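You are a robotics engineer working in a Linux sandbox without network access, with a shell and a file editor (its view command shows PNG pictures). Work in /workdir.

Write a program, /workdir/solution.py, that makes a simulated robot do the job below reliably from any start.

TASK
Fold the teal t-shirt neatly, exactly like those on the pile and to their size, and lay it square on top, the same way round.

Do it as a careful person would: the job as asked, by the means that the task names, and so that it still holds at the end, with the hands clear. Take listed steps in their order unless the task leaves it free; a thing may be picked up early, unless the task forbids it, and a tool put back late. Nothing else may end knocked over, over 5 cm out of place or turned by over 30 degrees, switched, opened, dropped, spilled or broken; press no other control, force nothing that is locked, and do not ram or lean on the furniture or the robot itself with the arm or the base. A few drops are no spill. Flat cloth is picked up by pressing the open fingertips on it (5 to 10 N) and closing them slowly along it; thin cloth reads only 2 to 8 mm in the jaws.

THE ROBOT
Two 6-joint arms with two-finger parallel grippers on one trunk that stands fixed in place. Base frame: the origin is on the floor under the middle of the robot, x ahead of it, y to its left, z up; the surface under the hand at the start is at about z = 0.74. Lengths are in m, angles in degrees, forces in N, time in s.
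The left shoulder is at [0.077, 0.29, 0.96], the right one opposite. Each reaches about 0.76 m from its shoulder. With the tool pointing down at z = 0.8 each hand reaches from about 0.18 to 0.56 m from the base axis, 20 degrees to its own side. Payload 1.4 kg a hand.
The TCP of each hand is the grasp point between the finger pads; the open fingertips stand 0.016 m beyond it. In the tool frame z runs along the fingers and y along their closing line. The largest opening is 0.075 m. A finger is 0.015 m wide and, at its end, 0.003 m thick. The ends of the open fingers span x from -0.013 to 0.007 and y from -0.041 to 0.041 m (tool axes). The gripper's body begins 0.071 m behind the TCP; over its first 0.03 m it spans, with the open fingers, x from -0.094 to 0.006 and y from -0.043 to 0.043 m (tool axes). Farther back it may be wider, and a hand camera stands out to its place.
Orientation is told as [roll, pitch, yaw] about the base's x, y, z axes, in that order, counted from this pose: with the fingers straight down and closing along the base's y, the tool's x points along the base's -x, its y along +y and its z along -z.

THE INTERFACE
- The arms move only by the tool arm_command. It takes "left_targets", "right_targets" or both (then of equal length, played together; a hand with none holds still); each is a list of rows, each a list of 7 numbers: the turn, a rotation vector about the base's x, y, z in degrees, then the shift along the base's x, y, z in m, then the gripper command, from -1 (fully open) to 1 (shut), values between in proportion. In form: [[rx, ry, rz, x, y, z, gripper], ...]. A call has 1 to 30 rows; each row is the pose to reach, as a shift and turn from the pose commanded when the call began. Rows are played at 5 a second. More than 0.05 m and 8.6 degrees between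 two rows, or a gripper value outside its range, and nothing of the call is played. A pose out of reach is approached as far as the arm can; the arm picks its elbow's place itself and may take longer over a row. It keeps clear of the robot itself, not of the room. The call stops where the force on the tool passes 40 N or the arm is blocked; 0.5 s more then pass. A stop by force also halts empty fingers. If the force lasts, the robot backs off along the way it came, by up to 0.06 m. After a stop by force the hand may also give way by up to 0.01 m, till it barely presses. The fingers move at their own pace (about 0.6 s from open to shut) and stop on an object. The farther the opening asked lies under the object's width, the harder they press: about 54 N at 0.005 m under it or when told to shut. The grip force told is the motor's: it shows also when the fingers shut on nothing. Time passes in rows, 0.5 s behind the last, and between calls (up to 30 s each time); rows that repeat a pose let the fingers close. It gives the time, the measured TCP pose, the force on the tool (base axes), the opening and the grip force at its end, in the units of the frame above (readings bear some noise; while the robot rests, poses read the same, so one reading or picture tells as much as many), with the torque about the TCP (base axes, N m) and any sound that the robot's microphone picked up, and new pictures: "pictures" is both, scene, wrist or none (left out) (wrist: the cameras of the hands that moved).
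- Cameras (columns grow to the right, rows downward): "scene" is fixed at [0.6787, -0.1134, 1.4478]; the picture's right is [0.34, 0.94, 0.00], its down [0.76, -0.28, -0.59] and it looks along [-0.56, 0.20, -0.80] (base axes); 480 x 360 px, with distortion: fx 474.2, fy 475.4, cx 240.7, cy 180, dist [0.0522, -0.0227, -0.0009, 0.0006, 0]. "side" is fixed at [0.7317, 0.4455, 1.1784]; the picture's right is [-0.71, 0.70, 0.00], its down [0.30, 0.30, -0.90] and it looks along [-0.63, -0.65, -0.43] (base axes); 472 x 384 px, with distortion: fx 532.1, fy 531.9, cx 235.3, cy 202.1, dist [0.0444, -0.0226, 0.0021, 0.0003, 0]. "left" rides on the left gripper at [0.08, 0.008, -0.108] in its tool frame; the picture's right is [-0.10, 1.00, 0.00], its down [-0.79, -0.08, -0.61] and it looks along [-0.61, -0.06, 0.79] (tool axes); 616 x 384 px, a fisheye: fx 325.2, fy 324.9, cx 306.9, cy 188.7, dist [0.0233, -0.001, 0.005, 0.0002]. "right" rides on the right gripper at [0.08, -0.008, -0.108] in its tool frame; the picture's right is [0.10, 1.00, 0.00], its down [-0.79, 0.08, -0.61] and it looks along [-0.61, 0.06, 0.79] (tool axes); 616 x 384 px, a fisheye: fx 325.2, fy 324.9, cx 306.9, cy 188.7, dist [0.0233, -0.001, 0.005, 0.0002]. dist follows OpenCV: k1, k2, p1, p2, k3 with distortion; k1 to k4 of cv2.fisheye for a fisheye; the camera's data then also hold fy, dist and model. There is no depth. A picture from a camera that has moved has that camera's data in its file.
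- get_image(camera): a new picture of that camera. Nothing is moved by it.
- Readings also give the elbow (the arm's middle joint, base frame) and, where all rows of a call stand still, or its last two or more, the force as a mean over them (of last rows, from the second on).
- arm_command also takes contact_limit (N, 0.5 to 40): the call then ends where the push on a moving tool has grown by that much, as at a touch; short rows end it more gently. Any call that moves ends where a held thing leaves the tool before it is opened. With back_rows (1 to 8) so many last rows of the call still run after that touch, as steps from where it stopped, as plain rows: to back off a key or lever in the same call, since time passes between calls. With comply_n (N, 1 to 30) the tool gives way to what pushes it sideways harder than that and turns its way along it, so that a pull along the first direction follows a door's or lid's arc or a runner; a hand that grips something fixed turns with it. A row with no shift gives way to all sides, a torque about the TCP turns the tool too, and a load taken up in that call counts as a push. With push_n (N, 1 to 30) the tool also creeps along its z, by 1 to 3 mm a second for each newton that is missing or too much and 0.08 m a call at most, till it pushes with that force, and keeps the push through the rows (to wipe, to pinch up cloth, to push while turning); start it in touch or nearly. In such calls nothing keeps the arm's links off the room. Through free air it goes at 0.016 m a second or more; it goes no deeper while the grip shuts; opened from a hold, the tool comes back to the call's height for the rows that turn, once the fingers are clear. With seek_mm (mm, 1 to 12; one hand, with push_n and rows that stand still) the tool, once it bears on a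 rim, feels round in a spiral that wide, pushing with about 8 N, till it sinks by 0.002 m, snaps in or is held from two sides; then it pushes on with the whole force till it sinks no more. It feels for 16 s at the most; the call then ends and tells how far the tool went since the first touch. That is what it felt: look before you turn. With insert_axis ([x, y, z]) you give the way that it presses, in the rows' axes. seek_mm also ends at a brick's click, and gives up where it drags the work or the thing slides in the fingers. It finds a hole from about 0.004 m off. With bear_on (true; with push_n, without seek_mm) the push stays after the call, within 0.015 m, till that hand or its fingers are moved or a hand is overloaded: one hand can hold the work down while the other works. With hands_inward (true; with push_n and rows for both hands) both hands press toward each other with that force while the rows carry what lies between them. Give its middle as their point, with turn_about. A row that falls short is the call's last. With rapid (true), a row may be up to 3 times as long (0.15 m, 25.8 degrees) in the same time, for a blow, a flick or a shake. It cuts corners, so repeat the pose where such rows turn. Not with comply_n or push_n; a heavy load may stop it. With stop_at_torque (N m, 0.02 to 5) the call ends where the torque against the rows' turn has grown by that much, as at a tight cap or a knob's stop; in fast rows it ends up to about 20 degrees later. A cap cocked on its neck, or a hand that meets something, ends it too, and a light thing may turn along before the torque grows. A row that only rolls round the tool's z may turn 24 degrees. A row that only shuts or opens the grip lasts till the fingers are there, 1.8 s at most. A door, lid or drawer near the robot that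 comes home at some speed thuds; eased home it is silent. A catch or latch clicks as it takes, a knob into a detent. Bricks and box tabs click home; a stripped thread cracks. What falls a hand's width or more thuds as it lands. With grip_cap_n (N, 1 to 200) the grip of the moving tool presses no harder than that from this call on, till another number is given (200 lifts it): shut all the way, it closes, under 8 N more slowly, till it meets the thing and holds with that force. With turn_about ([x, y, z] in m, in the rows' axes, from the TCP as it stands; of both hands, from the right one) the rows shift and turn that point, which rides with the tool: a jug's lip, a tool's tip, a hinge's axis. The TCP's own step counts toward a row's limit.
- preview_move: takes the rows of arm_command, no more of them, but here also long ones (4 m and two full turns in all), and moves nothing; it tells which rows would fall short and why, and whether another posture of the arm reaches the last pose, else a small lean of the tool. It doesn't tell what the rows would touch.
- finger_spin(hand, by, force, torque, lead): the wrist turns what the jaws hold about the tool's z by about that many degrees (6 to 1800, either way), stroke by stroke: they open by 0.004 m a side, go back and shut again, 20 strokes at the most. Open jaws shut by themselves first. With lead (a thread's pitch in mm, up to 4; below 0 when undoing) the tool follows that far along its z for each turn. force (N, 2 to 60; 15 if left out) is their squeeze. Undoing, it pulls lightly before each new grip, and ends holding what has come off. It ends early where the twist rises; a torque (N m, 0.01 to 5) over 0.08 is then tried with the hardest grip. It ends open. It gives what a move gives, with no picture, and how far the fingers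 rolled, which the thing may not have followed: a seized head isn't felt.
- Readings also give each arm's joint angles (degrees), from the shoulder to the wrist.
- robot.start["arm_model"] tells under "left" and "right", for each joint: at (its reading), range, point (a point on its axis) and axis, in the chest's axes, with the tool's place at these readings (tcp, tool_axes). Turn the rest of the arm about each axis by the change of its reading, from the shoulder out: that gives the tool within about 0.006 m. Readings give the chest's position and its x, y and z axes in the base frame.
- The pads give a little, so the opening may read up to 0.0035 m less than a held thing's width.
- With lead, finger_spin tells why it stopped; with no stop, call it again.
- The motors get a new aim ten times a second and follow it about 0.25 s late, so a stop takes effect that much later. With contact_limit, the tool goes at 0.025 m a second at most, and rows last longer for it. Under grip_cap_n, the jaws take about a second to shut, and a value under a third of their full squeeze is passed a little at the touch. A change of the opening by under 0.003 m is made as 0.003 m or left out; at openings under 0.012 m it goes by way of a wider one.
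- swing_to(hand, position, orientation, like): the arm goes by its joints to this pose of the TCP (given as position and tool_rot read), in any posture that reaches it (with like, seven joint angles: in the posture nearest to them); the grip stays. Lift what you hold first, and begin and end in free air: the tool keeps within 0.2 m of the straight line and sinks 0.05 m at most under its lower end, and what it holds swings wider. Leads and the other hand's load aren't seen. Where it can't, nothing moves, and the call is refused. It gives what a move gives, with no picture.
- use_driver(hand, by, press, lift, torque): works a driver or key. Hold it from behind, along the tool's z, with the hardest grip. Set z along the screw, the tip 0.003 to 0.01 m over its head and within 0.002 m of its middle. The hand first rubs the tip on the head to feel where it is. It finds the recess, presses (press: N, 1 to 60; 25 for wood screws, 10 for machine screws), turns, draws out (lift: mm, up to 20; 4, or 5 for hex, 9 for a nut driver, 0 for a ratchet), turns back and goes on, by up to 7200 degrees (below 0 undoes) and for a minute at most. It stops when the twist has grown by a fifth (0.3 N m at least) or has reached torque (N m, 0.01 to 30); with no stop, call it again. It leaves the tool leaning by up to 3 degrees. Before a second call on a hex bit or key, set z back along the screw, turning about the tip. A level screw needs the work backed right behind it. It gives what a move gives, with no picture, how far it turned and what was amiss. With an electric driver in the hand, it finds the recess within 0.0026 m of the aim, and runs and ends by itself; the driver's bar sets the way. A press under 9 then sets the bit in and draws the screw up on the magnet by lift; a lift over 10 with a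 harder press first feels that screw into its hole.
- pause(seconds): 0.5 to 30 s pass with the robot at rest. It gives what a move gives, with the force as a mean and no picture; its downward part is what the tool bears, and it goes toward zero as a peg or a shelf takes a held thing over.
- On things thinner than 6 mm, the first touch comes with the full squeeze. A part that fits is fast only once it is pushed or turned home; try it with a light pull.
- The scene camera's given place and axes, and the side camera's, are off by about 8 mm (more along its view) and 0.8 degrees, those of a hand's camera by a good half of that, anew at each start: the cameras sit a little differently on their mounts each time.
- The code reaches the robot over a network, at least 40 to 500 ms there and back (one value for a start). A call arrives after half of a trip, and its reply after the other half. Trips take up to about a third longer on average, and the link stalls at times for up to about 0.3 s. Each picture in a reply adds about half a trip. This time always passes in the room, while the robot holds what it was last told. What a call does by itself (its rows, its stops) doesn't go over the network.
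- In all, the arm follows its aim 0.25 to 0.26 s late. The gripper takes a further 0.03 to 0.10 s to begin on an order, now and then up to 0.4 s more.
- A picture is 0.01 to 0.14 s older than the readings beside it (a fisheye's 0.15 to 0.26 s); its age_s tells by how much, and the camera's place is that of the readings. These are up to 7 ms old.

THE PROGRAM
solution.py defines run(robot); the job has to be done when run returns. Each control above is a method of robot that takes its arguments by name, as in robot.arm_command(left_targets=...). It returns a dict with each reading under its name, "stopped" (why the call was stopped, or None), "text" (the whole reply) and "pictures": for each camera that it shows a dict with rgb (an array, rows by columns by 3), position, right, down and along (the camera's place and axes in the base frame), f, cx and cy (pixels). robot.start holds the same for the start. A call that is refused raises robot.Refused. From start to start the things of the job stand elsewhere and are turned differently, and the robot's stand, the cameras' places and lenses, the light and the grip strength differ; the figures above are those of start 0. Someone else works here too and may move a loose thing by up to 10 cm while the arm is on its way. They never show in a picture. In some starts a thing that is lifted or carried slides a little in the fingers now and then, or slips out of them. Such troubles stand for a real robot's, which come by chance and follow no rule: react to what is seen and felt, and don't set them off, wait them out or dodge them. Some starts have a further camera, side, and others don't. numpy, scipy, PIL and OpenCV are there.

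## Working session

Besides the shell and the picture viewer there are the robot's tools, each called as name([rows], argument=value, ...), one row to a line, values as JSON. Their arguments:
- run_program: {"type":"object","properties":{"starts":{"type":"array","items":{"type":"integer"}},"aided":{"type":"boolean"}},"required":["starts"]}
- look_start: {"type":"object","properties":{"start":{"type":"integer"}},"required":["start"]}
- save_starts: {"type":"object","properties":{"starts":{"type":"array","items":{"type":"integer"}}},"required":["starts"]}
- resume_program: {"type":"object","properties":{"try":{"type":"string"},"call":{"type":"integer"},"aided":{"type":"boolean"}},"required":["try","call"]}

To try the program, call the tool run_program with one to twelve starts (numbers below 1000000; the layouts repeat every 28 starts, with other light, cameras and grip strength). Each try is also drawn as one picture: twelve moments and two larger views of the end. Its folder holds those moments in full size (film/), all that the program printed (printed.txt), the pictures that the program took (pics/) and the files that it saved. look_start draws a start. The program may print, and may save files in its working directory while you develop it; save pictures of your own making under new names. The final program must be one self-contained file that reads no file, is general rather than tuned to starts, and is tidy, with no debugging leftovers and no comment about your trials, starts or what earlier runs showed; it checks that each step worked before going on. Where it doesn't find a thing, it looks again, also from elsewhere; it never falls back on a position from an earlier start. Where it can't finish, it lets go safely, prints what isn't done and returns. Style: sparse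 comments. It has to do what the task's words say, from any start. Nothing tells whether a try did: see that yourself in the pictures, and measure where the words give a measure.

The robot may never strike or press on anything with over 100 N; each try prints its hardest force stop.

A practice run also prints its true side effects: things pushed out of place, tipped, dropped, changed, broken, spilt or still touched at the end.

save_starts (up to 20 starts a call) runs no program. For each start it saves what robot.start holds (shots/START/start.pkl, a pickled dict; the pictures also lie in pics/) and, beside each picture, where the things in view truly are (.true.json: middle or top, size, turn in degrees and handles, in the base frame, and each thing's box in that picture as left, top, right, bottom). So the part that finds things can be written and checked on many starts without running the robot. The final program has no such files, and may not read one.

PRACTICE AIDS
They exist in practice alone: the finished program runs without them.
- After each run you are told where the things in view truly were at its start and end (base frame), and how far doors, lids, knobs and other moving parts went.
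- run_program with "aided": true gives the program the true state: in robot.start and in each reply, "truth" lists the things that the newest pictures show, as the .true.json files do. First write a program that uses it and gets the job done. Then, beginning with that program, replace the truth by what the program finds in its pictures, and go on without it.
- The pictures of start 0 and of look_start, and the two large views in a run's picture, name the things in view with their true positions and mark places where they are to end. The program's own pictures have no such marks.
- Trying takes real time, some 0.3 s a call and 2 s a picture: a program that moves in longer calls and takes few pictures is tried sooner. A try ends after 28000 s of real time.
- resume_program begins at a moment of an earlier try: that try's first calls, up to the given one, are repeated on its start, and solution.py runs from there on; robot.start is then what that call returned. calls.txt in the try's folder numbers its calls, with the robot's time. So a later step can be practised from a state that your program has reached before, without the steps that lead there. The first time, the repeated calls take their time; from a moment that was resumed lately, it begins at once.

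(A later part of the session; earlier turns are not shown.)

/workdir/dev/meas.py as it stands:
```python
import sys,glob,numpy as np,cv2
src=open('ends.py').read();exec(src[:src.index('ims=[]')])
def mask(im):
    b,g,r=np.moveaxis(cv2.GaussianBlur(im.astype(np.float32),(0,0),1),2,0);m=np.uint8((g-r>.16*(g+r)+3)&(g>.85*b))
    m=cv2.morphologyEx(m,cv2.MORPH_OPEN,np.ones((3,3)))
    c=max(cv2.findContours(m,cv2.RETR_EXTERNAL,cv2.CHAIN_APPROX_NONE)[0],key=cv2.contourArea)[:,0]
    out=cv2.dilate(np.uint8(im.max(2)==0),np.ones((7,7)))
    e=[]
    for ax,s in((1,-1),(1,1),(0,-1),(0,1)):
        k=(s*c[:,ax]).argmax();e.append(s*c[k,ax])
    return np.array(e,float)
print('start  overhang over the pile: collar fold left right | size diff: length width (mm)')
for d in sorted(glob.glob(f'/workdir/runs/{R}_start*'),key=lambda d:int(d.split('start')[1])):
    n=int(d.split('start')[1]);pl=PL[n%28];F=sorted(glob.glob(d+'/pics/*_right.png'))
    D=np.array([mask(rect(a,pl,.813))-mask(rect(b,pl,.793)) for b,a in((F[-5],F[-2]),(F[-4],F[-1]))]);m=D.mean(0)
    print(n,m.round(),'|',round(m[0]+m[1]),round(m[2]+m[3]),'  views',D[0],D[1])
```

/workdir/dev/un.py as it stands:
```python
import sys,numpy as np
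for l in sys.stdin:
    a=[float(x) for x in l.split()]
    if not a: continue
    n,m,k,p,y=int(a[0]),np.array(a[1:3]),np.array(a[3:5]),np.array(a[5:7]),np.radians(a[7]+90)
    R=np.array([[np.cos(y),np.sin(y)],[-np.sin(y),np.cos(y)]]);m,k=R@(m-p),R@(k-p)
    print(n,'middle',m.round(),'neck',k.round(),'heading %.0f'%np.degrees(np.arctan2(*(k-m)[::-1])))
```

View /tmp/g.png

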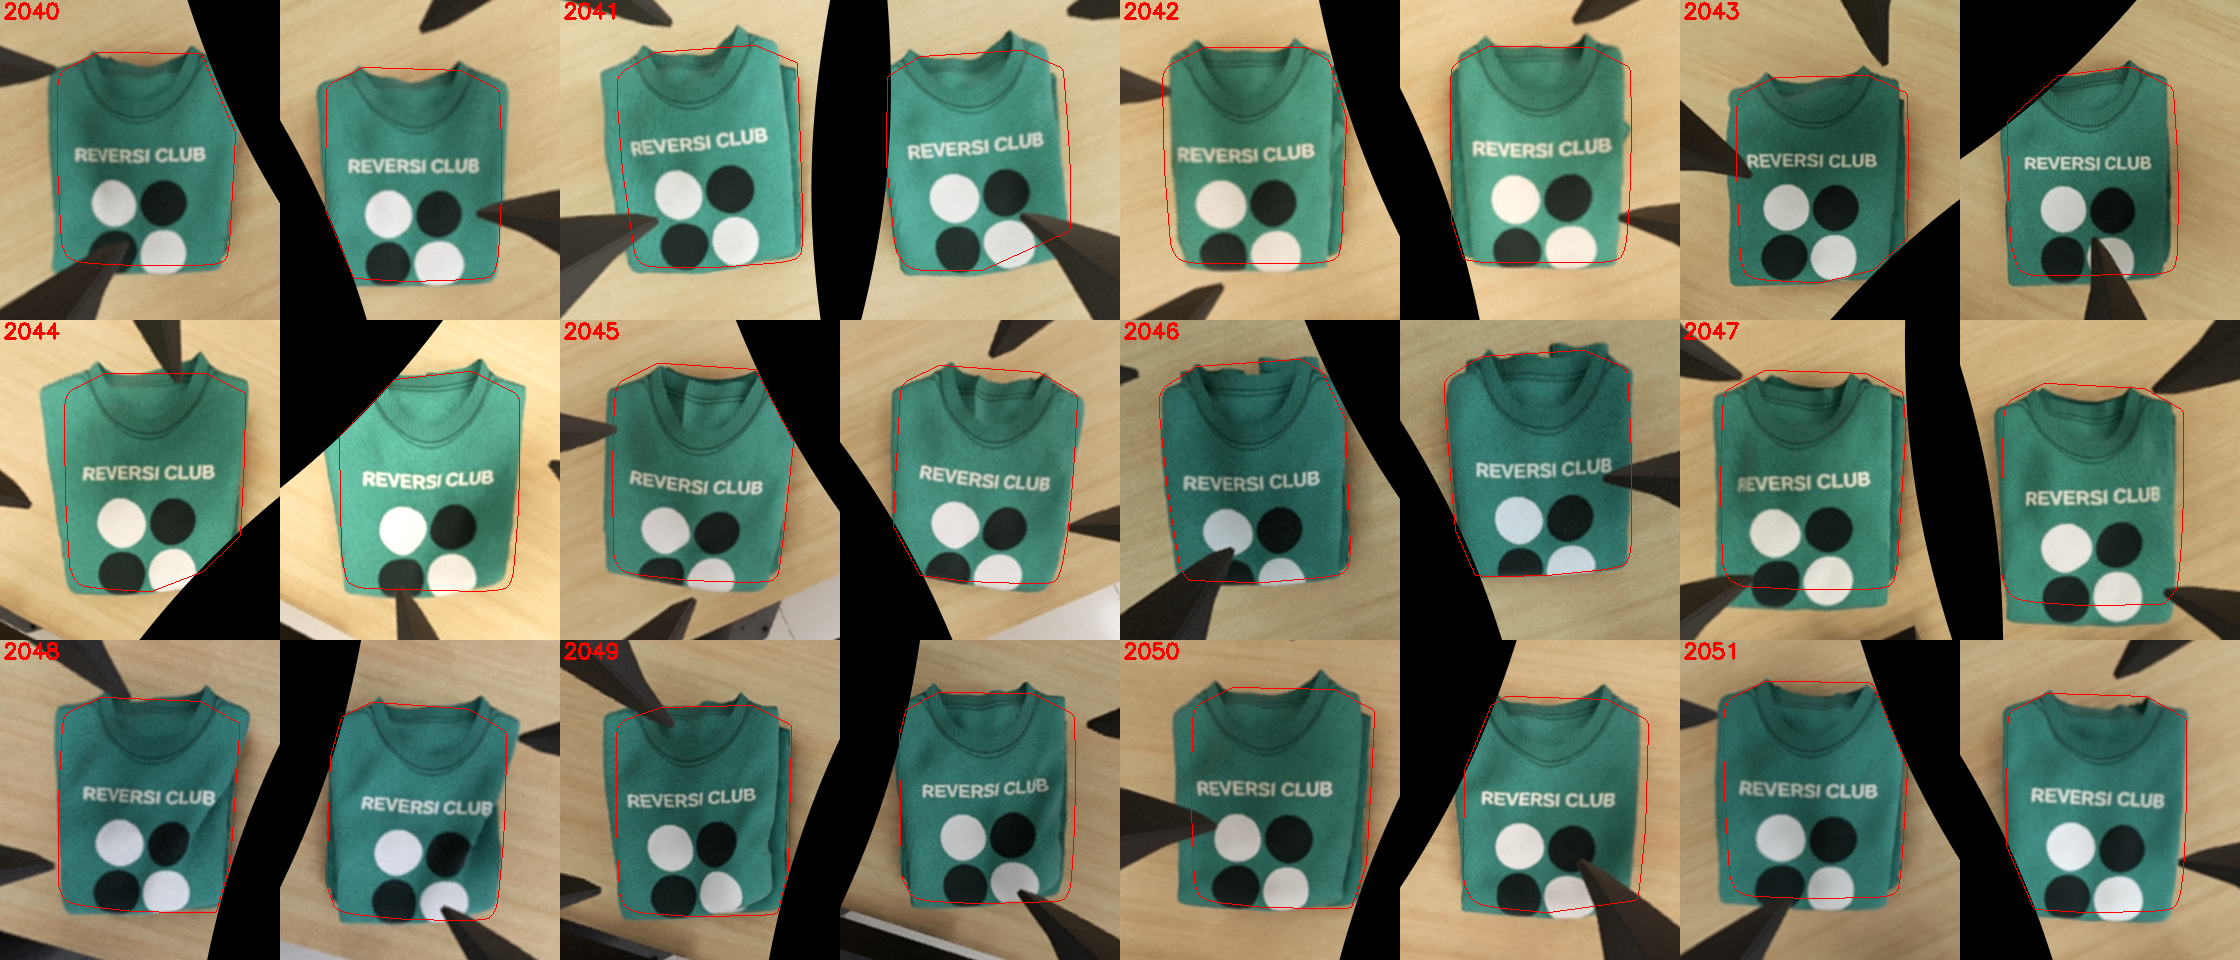

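run_program(starts=[2052,2053,2054,2055,2056,2057,2058,2059,2060,2061,2062,2063])

```text
start 2052: the program ran to its end; ended at 296 s after 106 calls; force stops 0; side effects: none; picture: runs/056_start2052/film.png
truly, at the start (base frame, m): teal t-shirt middle [0.537, 0.097, 0.742], its own corners (two of the hem, then the upper outer ends) [[0.326, -0.095, 0.742], [0.288, 0.236, 0.742], [0.623, 0.36, 0.743], [0.68, -0.141, 0.743]], the middle of its top edge [0.739, 0.12, 0.742], 100% lying open; folded teal t-shirt middle [0.505, -0.303, 0.792], turned -98.0 degrees; folded teal t-shirt middle [0.515, -0.312, 0.771], turned -97.0 degrees; folded teal t-shirt middle [0.509, -0.308, 0.75], turned -100.0 degrees
truly, at the end (base frame, m): teal t-shirt middle [0.485, -0.3, 0.815], its own corners (two of the hem, then the upper outer ends) [[0.582, -0.28, 0.806], [0.587, -0.352, 0.811], [0.547, -0.274, 0.825], [0.531, -0.339, 0.814]], the middle of its top edge [0.591, -0.322, 0.804], 28% lying open; folded teal t-shirt middle [0.505, -0.303, 0.792], turned -98.0 degrees; folded teal t-shirt middle [0.515, -0.312, 0.771], turned -97.0 degrees; folded teal t-shirt middle [0.509, -0.308, 0.75], turned -100.0 degrees
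The t-shirt lies folded on the pile.

start 2053: the program ran to its end; ended at 318 s after 105 calls; force stops 0; side effects: none; picture: runs/056_start2053/film.png
truly, at the start (base frame, m): teal t-shirt middle [0.464, 0.131, 0.742], its own corners (two of the hem, then the upper outer ends) [[0.25, -0.057, 0.742], [0.218, 0.275, 0.742], [0.554, 0.394, 0.743], [0.603, -0.109, 0.743]], the middle of its top edge [0.666, 0.151, 0.742], 100% lying open; folded teal t-shirt middle [0.523, -0.334, 0.792], turned -98.0 degrees; folded teal t-shirt middle [0.533, -0.343, 0.771], turned -97.0 degrees; folded teal t-shirt middle [0.527, -0.338, 0.75], turned -100.0 degrees
truly, at the end (base frame, m): teal t-shirt middle [0.507, -0.33, 0.816], its own corners (two of the hem, then the upper outer ends) [[0.618, -0.333, 0.812], [0.604, -0.366, 0.807], [0.568, -0.313, 0.818], [0.55, -0.396, 0.818]], the middle of its top edge [0.607, -0.364, 0.81], 25% lying open; folded teal t-shirt middle [0.523, -0.334, 0.792], turned -98.0 degrees; folded teal t-shirt middle [0.533, -0.343, 0.771], turned -97.0 degrees; folded teal t-shirt middle [0.527, -0.338, 0.75], turned -100.0 degrees
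The t-shirt is not folded and stacked as asked: the shirt lies 3 cm out of line with the pile

start 2054: the program ran to its end; ended at 277 s after 99 calls; force stops 0; side effects: none; picture: runs/056_start2054/film.png
truly, at the start (base frame, m): teal t-shirt middle [0.484, 0.074, 0.742], its own corners (two of the hem, then the upper outer ends) [[0.213, -0.015, 0.742], [0.313, 0.303, 0.742], [0.669, 0.28, 0.743], [0.517, -0.201, 0.743]], the middle of its top edge [0.677, 0.013, 0.742], 100% lying open; folded teal t-shirt middle [0.34, -0.431, 0.792], turned -76.0 degrees; folded teal t-shirt middle [0.351, -0.427, 0.771], turned -75.0 degrees; folded teal t-shirt middle [0.344, -0.422, 0.75], turned -77.0 degrees
truly, at the end (base frame, m): teal t-shirt middle [0.327, -0.42, 0.815], its own corners (two of the hem, then the upper outer ends) [[0.42, -0.382, 0.806], [0.435, -0.401, 0.812], [0.346, -0.379, 0.818], [0.391, -0.455, 0.813]], the middle of its top edge [0.435, -0.4, 0.815], 26% lying open; folded teal t-shirt middle [0.34, -0.431, 0.792], turned -76.0 degrees; folded teal t-shirt middle [0.351, -0.427, 0.771], turned -75.0 degrees; folded teal t-shirt middle [0.344, -0.422, 0.75], turned -77.0 degrees
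The t-shirt lies folded on the pile.

start 2055: the program ran to its end; ended at 299 s after 105 calls; force stops 0; side effects: none; picture: runs/056_start2055/film.png
truly, at the start (base frame, m): teal t-shirt middle [0.457, 0.138, 0.742], its own corners (two of the hem, then the upper outer ends) [[0.275, -0.081, 0.742], [0.191, 0.241, 0.742], [0.504, 0.412, 0.743], [0.632, -0.077, 0.743]], the middle of its top edge [0.653, 0.19, 0.742], 100% lying open; folded teal t-shirt middle [0.4, -0.312, 0.792], turned -107.0 degrees; folded teal t-shirt middle [0.408, -0.32, 0.771], turned -106.0 degrees; folded teal t-shirt middle [0.404, -0.312, 0.75], turned -108.0 degrees
truly, at the end (base frame, m): teal t-shirt middle [0.399, -0.305, 0.816], its own corners (two of the hem, then the upper outer ends) [[0.518, -0.286, 0.813], [0.489, -0.353, 0.804], [0.461, -0.29, 0.828], [0.441, -0.358, 0.818]], the middle of its top edge [0.494, -0.337, 0.807], 27% lying open; folded teal t-shirt middle [0.4, -0.312, 0.792], turned -107.0 degrees; folded teal t-shirt middle [0.408, -0.32, 0.771], turned -106.0 degrees; folded teal t-shirt middle [0.404, -0.312, 0.75], turned -108.0 degrees
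The t-shirt lies folded on the pile.

start 2056: the program ran to its end; ended at 276 s after 98 calls; force stops 0; side effects: none; picture: runs/056_start2056/film.png
truly, at the start (base frame, m): teal t-shirt middle [0.48, -0.055, 0.742], its own corners (two of the hem, then the upper outer ends) [[0.252, -0.227, 0.742], [0.245, 0.106, 0.742], [0.589, 0.2, 0.743], [0.601, -0.305, 0.742]], the middle of its top edge [0.683, -0.051, 0.742], 100% lying open; folded teal t-shirt middle [0.416, -0.481, 0.792], turned -84.0 degrees; folded teal t-shirt middle [0.428, -0.476, 0.771], turned -83.0 degrees; folded teal t-shirt middle [0.422, -0.473, 0.75], turned -85.0 degrees
truly, at the end (base frame, m): teal t-shirt middle [0.4, -0.479, 0.815], its own corners (two of the hem, then the upper outer ends) [[0.496, -0.447, 0.813], [0.499, -0.477, 0.808], [0.422, -0.445, 0.819], [0.468, -0.516, 0.814]], the middle of its top edge [0.51, -0.473, 0.805], 26% lying open; folded teal t-shirt middle [0.416, -0.481, 0.792], turned -84.0 degrees; folded teal t-shirt middle [0.428, -0.476, 0.771], turned -83.0 degrees; folded teal t-shirt middle [0.422, -0.473, 0.75], turned -85.0 degrees
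The t-shirt lies folded on the pile.

start 2057: the program ran to its end; ended at 312 s after 113 calls; force stops 0; side effects: none; picture: runs/056_start2057/film.png
truly, at the start (base frame, m): teal t-shirt middle [0.474, 0.005, 0.742], its own corners (two of the hem, then the upper outer ends) [[0.231, -0.144, 0.742], [0.255, 0.188, 0.742], [0.607, 0.249, 0.743], [0.57, -0.255, 0.743]], the middle of its top edge [0.676, -0.009, 0.742], 100% lying open; folded teal t-shirt middle [0.479, -0.452, 0.792], turned -64.0 degrees; folded teal t-shirt middle [0.489, -0.453, 0.771], turned -63.0 degrees; folded teal t-shirt middle [0.481, -0.451, 0.75], turned -65.0 degrees
truly, at the end (base frame, m): teal t-shirt middle [0.475, -0.45, 0.814], its own corners (two of the hem, then the upper outer ends) [[0.554, -0.4, 0.817], [0.582, -0.413, 0.817], [0.504, -0.407, 0.816], [0.546, -0.462, 0.814]], the middle of its top edge [0.574, -0.405, 0.818], 27% lying open; folded teal t-shirt middle [0.479, -0.452, 0.792], turned -64.0 degrees; folded teal t-shirt middle [0.489, -0.453, 0.771], turned -63.0 degrees; folded teal t-shirt middle [0.481, -0.451, 0.75], turned -65.0 degrees
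The t-shirt lies folded on the pile.

start 2058: the program ran to its end; ended at 290 s after 98 calls; force stops 0; side effects: none; picture: runs/056_start2058/film.png
truly, at the start (base frame, m): teal t-shirt middle [0.477, -0.042, 0.742], its own corners (two of the hem, then the upper outer ends) [[0.26, -0.227, 0.742], [0.232, 0.105, 0.742], [0.571, 0.219, 0.743], [0.613, -0.284, 0.743]], the middle of its top edge [0.679, -0.025, 0.742], 100% lying open; folded teal t-shirt middle [0.459, -0.471, 0.792], turned -96.0 degrees; folded teal t-shirt middle [0.469, -0.478, 0.771], turned -95.0 degrees; folded teal t-shirt middle [0.463, -0.474, 0.75], turned -98.0 degrees
truly, at the end (base frame, m): teal t-shirt middle [0.458, -0.466, 0.814], its own corners (two of the hem, then the upper outer ends) [[0.55, -0.46, 0.817], [0.561, -0.479, 0.81], [0.5, -0.44, 0.817], [0.509, -0.516, 0.812]], the middle of its top edge [0.566, -0.479, 0.811], 25% lying open; folded teal t-shirt middle [0.459, -0.471, 0.792], turned -96.0 degrees; folded teal t-shirt middle [0.469, -0.478, 0.771], turned -95.0 degrees; folded teal t-shirt middle [0.463, -0.474, 0.75], turned -98.0 degrees
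The t-shirt lies folded on the pile.

start 2059: the program ran to its end; ended at 275 s after 98 calls; force stops 0; side effects: none; picture: runs/056_start2059/film.png
truly, at the start (base frame, m): teal t-shirt middle [0.476, 0.077, 0.742], its own corners (two of the hem, then the upper outer ends) [[0.213, -0.033, 0.742], [0.288, 0.292, 0.742], [0.645, 0.297, 0.743], [0.531, -0.194, 0.743]], the middle of its top edge [0.674, 0.032, 0.742], 100% lying open; folded teal t-shirt middle [0.399, -0.346, 0.792], turned -87.0 degrees; folded teal t-shirt middle [0.412, -0.344, 0.771], turned -86.0 degrees; folded teal t-shirt middle [0.406, -0.341, 0.75], turned -88.0 degrees
truly, at the end (base frame, m): teal t-shirt middle [0.38, -0.341, 0.814], its own corners (two of the hem, then the upper outer ends) [[0.472, -0.323, 0.814], [0.496, -0.352, 0.811], [0.413, -0.321, 0.82], [0.437, -0.389, 0.813]], the middle of its top edge [0.492, -0.333, 0.809], 26% lying open; folded teal t-shirt middle [0.399, -0.346, 0.792], turned -87.0 degrees; folded teal t-shirt middle [0.412, -0.344, 0.771], turned -86.0 degrees; folded teal t-shirt middle [0.406, -0.341, 0.75], turned -88.0 degrees
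The t-shirt lies folded on the pile.

start 2060: the program ran to its end; ended at 319 s after 104 calls; force stops 0; side effects: none; picture: runs/056_start2060/film.png
truly, at the start (base frame, m): teal t-shirt middle [0.574, 0.123, 0.742], its own corners (two of the hem, then the upper outer ends) [[0.373, -0.08, 0.742], [0.318, 0.249, 0.742], [0.646, 0.391, 0.743], [0.729, -0.107, 0.743]], the middle of its top edge [0.774, 0.156, 0.742], 100% lying open; folded teal t-shirt middle [0.559, -0.318, 0.792], turned -67.0 degrees
truly, at the end (base frame, m): teal t-shirt middle [0.546, -0.317, 0.816], its own corners (two of the hem, then the upper outer ends) [[0.616, -0.264, 0.816], [0.655, -0.289, 0.81], [0.574, -0.276, 0.826], [0.618, -0.339, 0.816]], the middle of its top edge [0.633, -0.275, 0.807], 26% lying open; folded teal t-shirt middle [0.559, -0.318, 0.792], turned -67.0 degrees; folded teal t-shirt middle [0.569, -0.32, 0.771], turned -66.0 degrees; folded teal t-shirt middle [0.562, -0.315, 0.75], turned -68.0 degrees
The t-shirt lies folded on the pile.

start 2061: the program ran to its end; ended at 353 s after 112 calls; force stops 0; side effects: none; picture: runs/056_start2061/film.png
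truly, at the start (base frame, m): teal t-shirt middle [0.448, 0.002, 0.742], its own corners (two of the hem, then the upper outer ends) [[0.203, -0.143, 0.742], [0.232, 0.189, 0.742], [0.585, 0.243, 0.743], [0.54, -0.259, 0.743]], the middle of its top edge [0.65, -0.016, 0.742], 100% lying open; folded teal t-shirt middle [0.407, -0.444, 0.792], turned -76.0 degrees; folded teal t-shirt middle [0.419, -0.44, 0.771], turned -75.0 degrees; folded teal t-shirt middle [0.412, -0.434, 0.75], turned -77.0 degrees
truly, at the end (base frame, m): teal t-shirt middle [0.399, -0.44, 0.815], its own corners (two of the hem, then the upper outer ends) [[0.478, -0.4, 0.809], [0.508, -0.422, 0.812], [0.428, -0.384, 0.816], [0.459, -0.469, 0.811]], the middle of its top edge [0.503, -0.407, 0.809], 26% lying open; folded teal t-shirt middle [0.407, -0.444, 0.792], turned -76.0 degrees; folded teal t-shirt middle [0.419, -0.44, 0.771], turned -75.0 degrees; folded teal t-shirt middle [0.412, -0.434, 0.75], turned -77.0 degrees
The t-shirt lies folded on the pile.

start 2062: the program ran to its end; ended at 293 s after 98 calls; force stops 0; side effects: none; picture: runs/056_start2062/film.png
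truly, at the start (base frame, m): teal t-shirt middle [0.487, 0.001, 0.742], its own corners (two of the hem, then the upper outer ends) [[0.307, -0.22, 0.742], [0.22, 0.101, 0.742], [0.532, 0.275, 0.743], [0.664, -0.212, 0.743]], the middle of its top edge [0.683, 0.055, 0.742], 100% lying open; folded teal t-shirt middle [0.435, -0.43, 0.792], turned -65.0 degrees; folded teal t-shirt middle [0.445, -0.432, 0.771], turned -64.0 degrees; folded teal t-shirt middle [0.437, -0.429, 0.75], turned -67.0 degrees
truly, at the end (base frame, m): teal t-shirt middle [0.423, -0.429, 0.815], its own corners (two of the hem, then the upper outer ends) [[0.498, -0.37, 0.806], [0.506, -0.394, 0.808], [0.453, -0.372, 0.821], [0.492, -0.445, 0.815]], the middle of its top edge [0.526, -0.385, 0.804], 27% lying open; folded teal t-shirt middle [0.435, -0.43, 0.792], turned -65.0 degrees; folded teal t-shirt middle [0.445, -0.432, 0.771], turned -64.0 degrees; folded teal t-shirt middle [0.437, -0.429, 0.75], turned -67.0 degrees
The t-shirt lies folded on the pile.

start 2063: the program ran to its end; ended at 309 s after 105 calls; force stops 0; side effects: none; picture: runs/056_start2063/film.png
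truly, at the start (base frame, m): teal t-shirt middle [0.486, -0.007, 0.742], its own corners (two of the hem, then the upper outer ends) [[0.239, -0.149, 0.742], [0.273, 0.182, 0.742], [0.626, 0.233, 0.743], [0.575, -0.27, 0.743]], the middle of its top edge [0.688, -0.027, 0.742], 100% lying open; folded teal t-shirt middle [0.295, -0.397, 0.792], turned -90.0 degrees; folded teal t-shirt middle [0.308, -0.398, 0.771], turned -89.0 degrees; folded teal t-shirt middle [0.3, -0.395, 0.75], turned -91.0 degrees
truly, at the end (base frame, m): teal t-shirt middle [0.281, -0.392, 0.815], its own corners (two of the hem, then the upper outer ends) [[0.372, -0.376, 0.809], [0.4, -0.409, 0.807], [0.319, -0.369, 0.818], [0.329, -0.452, 0.813]], the middle of its top edge [0.385, -0.395, 0.82], 25% lying open; folded teal t-shirt middle [0.295, -0.397, 0.792], turned -90.0 degrees; folded teal t-shirt middle [0.308, -0.398, 0.771], turned -89.0 degrees; folded teal t-shirt middle [0.3, -0.395, 0.75], turned -91.0 degrees
The t-shirt lies folded on the pile.
```

```bash
cd /workdir/dev; python3 un.py <<'EOF'
2052 485 -300 591 -322 505 -303 -98
2053 507 -330 607 -364 523 -334 -98
2054 327 -420 435 -400 340 -431 -76
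2055 399 -305 494 -337 400 -312 -107
2056 400 -479 510 -473 416 -481 -84
2057 475 -450 574 -405 479 -452 -64
2058 458 -466 566 -479 459 -471 -96
2059 380 -341 492 -333 399 -346 -87
2060 546 -317 633 -275 559 -318 -67
2061 399 -440 503 -407 407 -444 -76
2062 423 -429 526 -385 435 -430 -65
2063 281 -392 385 -395 295 -397 -90
EOF
python3 meas.py 056; python3 ends.py 056
```

```text
2052 middle [-20.   0.] neck [88. -7.] heading -4
2053 middle [-16.   2.] neck [ 87. -18.] heading -11
2054 middle [-10.  14.] neck [100.   7.] heading -4
2055 middle [-3.  6.] neck [97.  4.] heading -2
2056 middle [-16.   4.] neck [94. -2.] heading -3
2057 middle [-3.  4.] neck [106.   1.] heading -2
2058 middle [-2.  5.] neck [107.   3.] heading -1
2059 middle [-19.   6.] neck [94.  8.] heading 1
2060 middle [-12.   6.] neck [85. 11.] heading 3
2061 middle [-7.  6.] neck [102.  13.] heading 4
2062 middle [-10.   6.] neck [101.   2.] heading -2
2063 middle [-14.   5.] neck [90.  2.] heading -2
start  overhang over the pile: collar fold left right | size diff: length width (mm)
2052 [-9. 16.  6.  8.] | 7 14   views [-8. 16.  9.  6.] [-10.  16.   2.  10.]
2053 [-5. 13. -1. 10.] | 8 8   views [-5. 13. -1.  8.] [-5. 13. -1. 11.]
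2054 [ 2. -0. 10. -5.] | 1 5   views [ 6. -2. 12. -4.] [-3.  1.  8. -6.]
2055 [ 0. -0.  5.  0.] | 0 5   views [0. 0. 9. 0.] [ 0. -1.  1.  0.]
2056 [-2. 10.  6. -3.] | 8 4   views [-2.  8.  7. -5.] [-2. 12.  6. -1.]
2057 [14. -4.  9.  4.] | 9 14   views [17. -5. 13.  3.] [10. -4.  5.  6.]
2058 [12. -4.  9. -3.] | 8 6   views [13. -5. 15. -5.] [10. -3.  3. -1.]
2059 [ 5. 22.  8. -1.] | 28 8   views [ 5. 23. 18.  0.] [ 5. 22. -1. -2.]
2060 [ 2.  6.  4. -6.] | 8 -2   views [ 3.  5.  6. -5.] [ 1.  8.  2. -8.]
2061 [13.  8. 10. -3.] | 22 8   views [15.  8. 14. -2.] [11.  9.  7. -4.]
2062 [ 7. 10.  9. -4.] | 16 5   views [ 8.  7. 11. -3.] [ 6. 12.  7. -5.]
2063 [-1.  6.  8. -2.] | 6 6   views [ 0.  7. 12. -2.] [-2.  6.  3. -1.]
```

View /tmp/g.png

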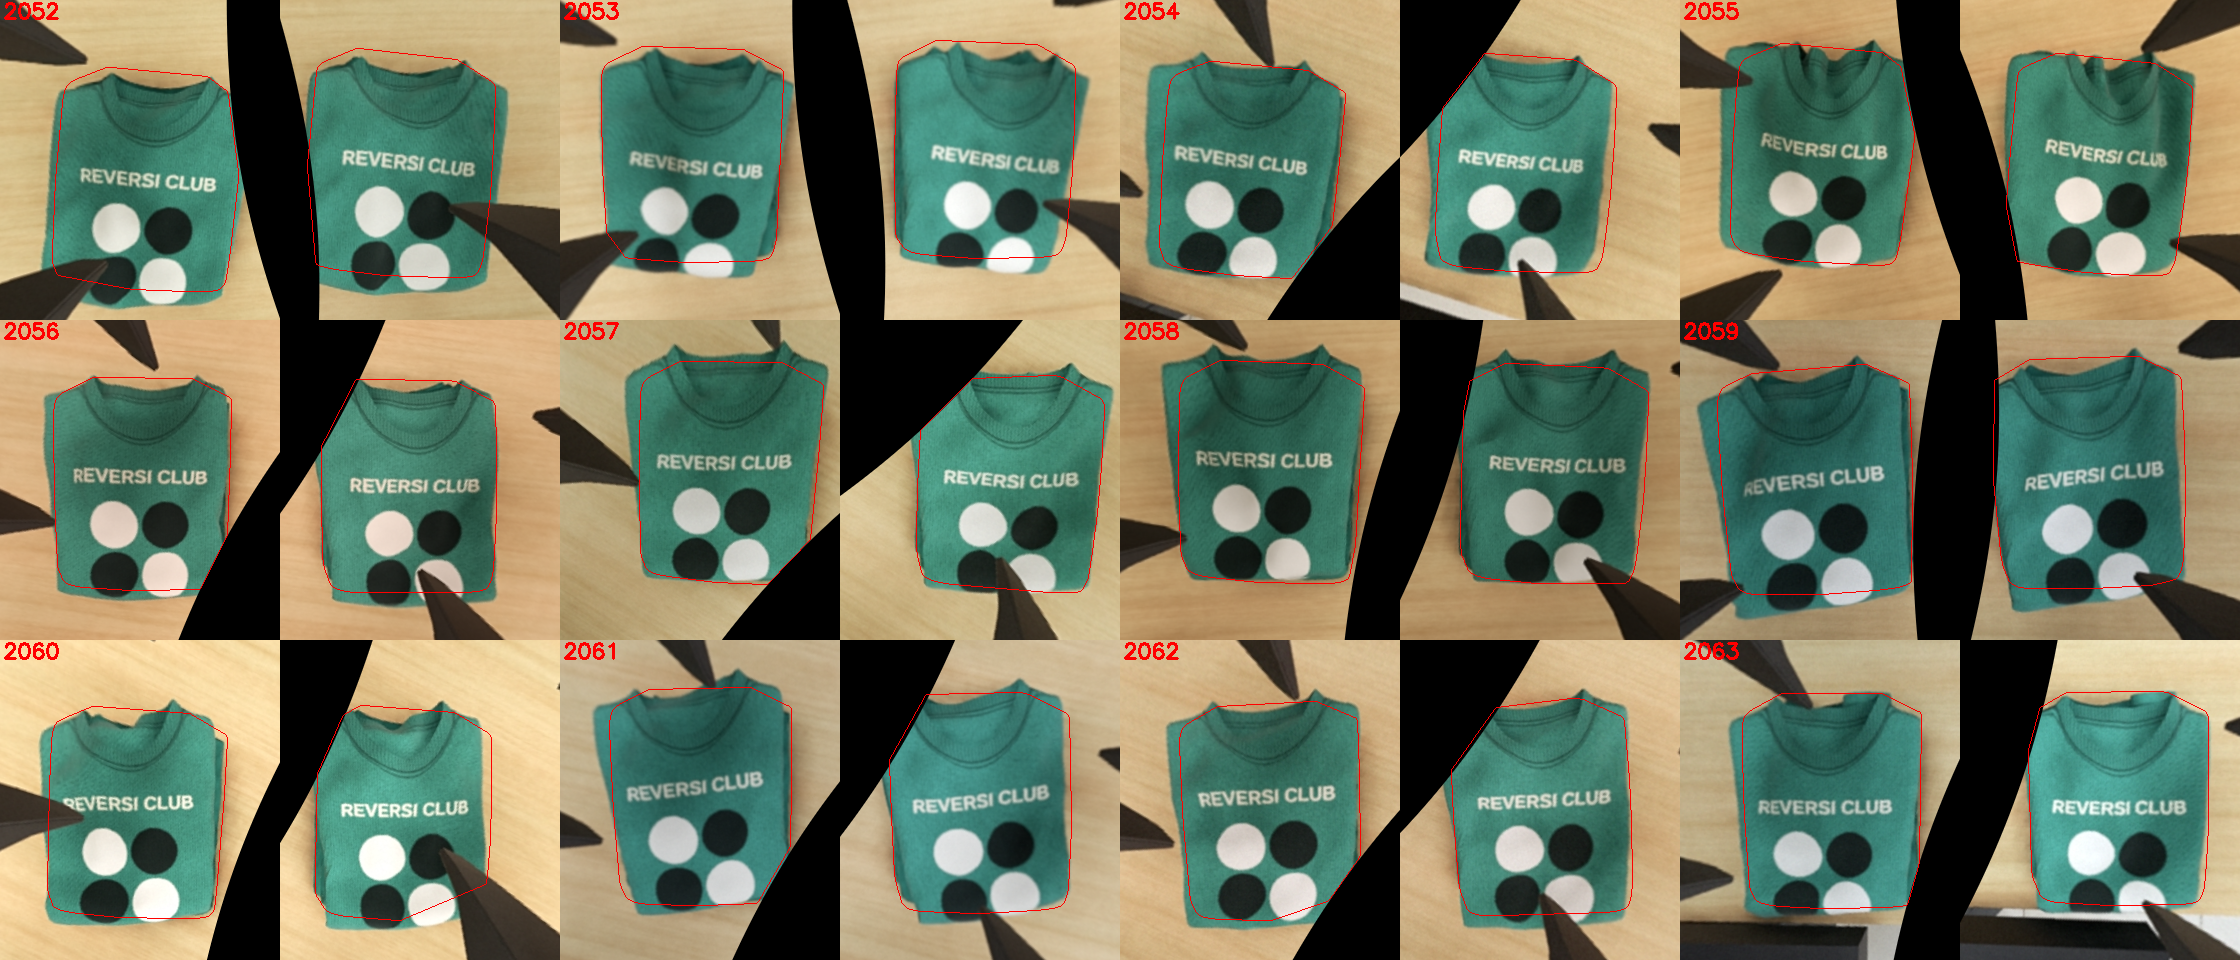

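```bash
cd /workdir; ls; ls dev | head -100; cmp solution.py dev/old/final_055.py && echo same; wc -l solution.py
```

```text
dev
lay.py
mont.py
pics
runs
shots
solution.py
start0
acc.py
acc2.py
along.py
alt.py
b.sh
base0.py
cam.py
common.py
core.py
devlog.py
drag.py
e1.py
e10.py
e11.py
e12.py
e13.py
e2.py
e3.py
e4.py
e5.py
e6.py
e7.py
e8.py
e9.py
ed.py
end.sh
ends.py
final.py
grid.py
gw.py
hem.py
hooks.py
hts.py
job.py
kin.py
laid.py
lib.py
mc.py
mc2.py
meas.py
mk.py
motion.py
old
one.py
ori.py
pile.py
piles.txt
pin.py
pnp.pkl
pred.py
raw.py
reach.py
reg.py
replay.py
sc.py
score.py
sd.py
seg.py
sheets.py
show.sh
side.py
sizes.py
skew.py
st.py
stg.py
survey.py
sw.py
t1.py
t10.py
t11.py
t12.py
t2.py
t3.py
t4.py
t5.py
t6.py
t7.py
t8.py
t9.py
un.py
var.py
wid.py
same
1229 solution.py
```

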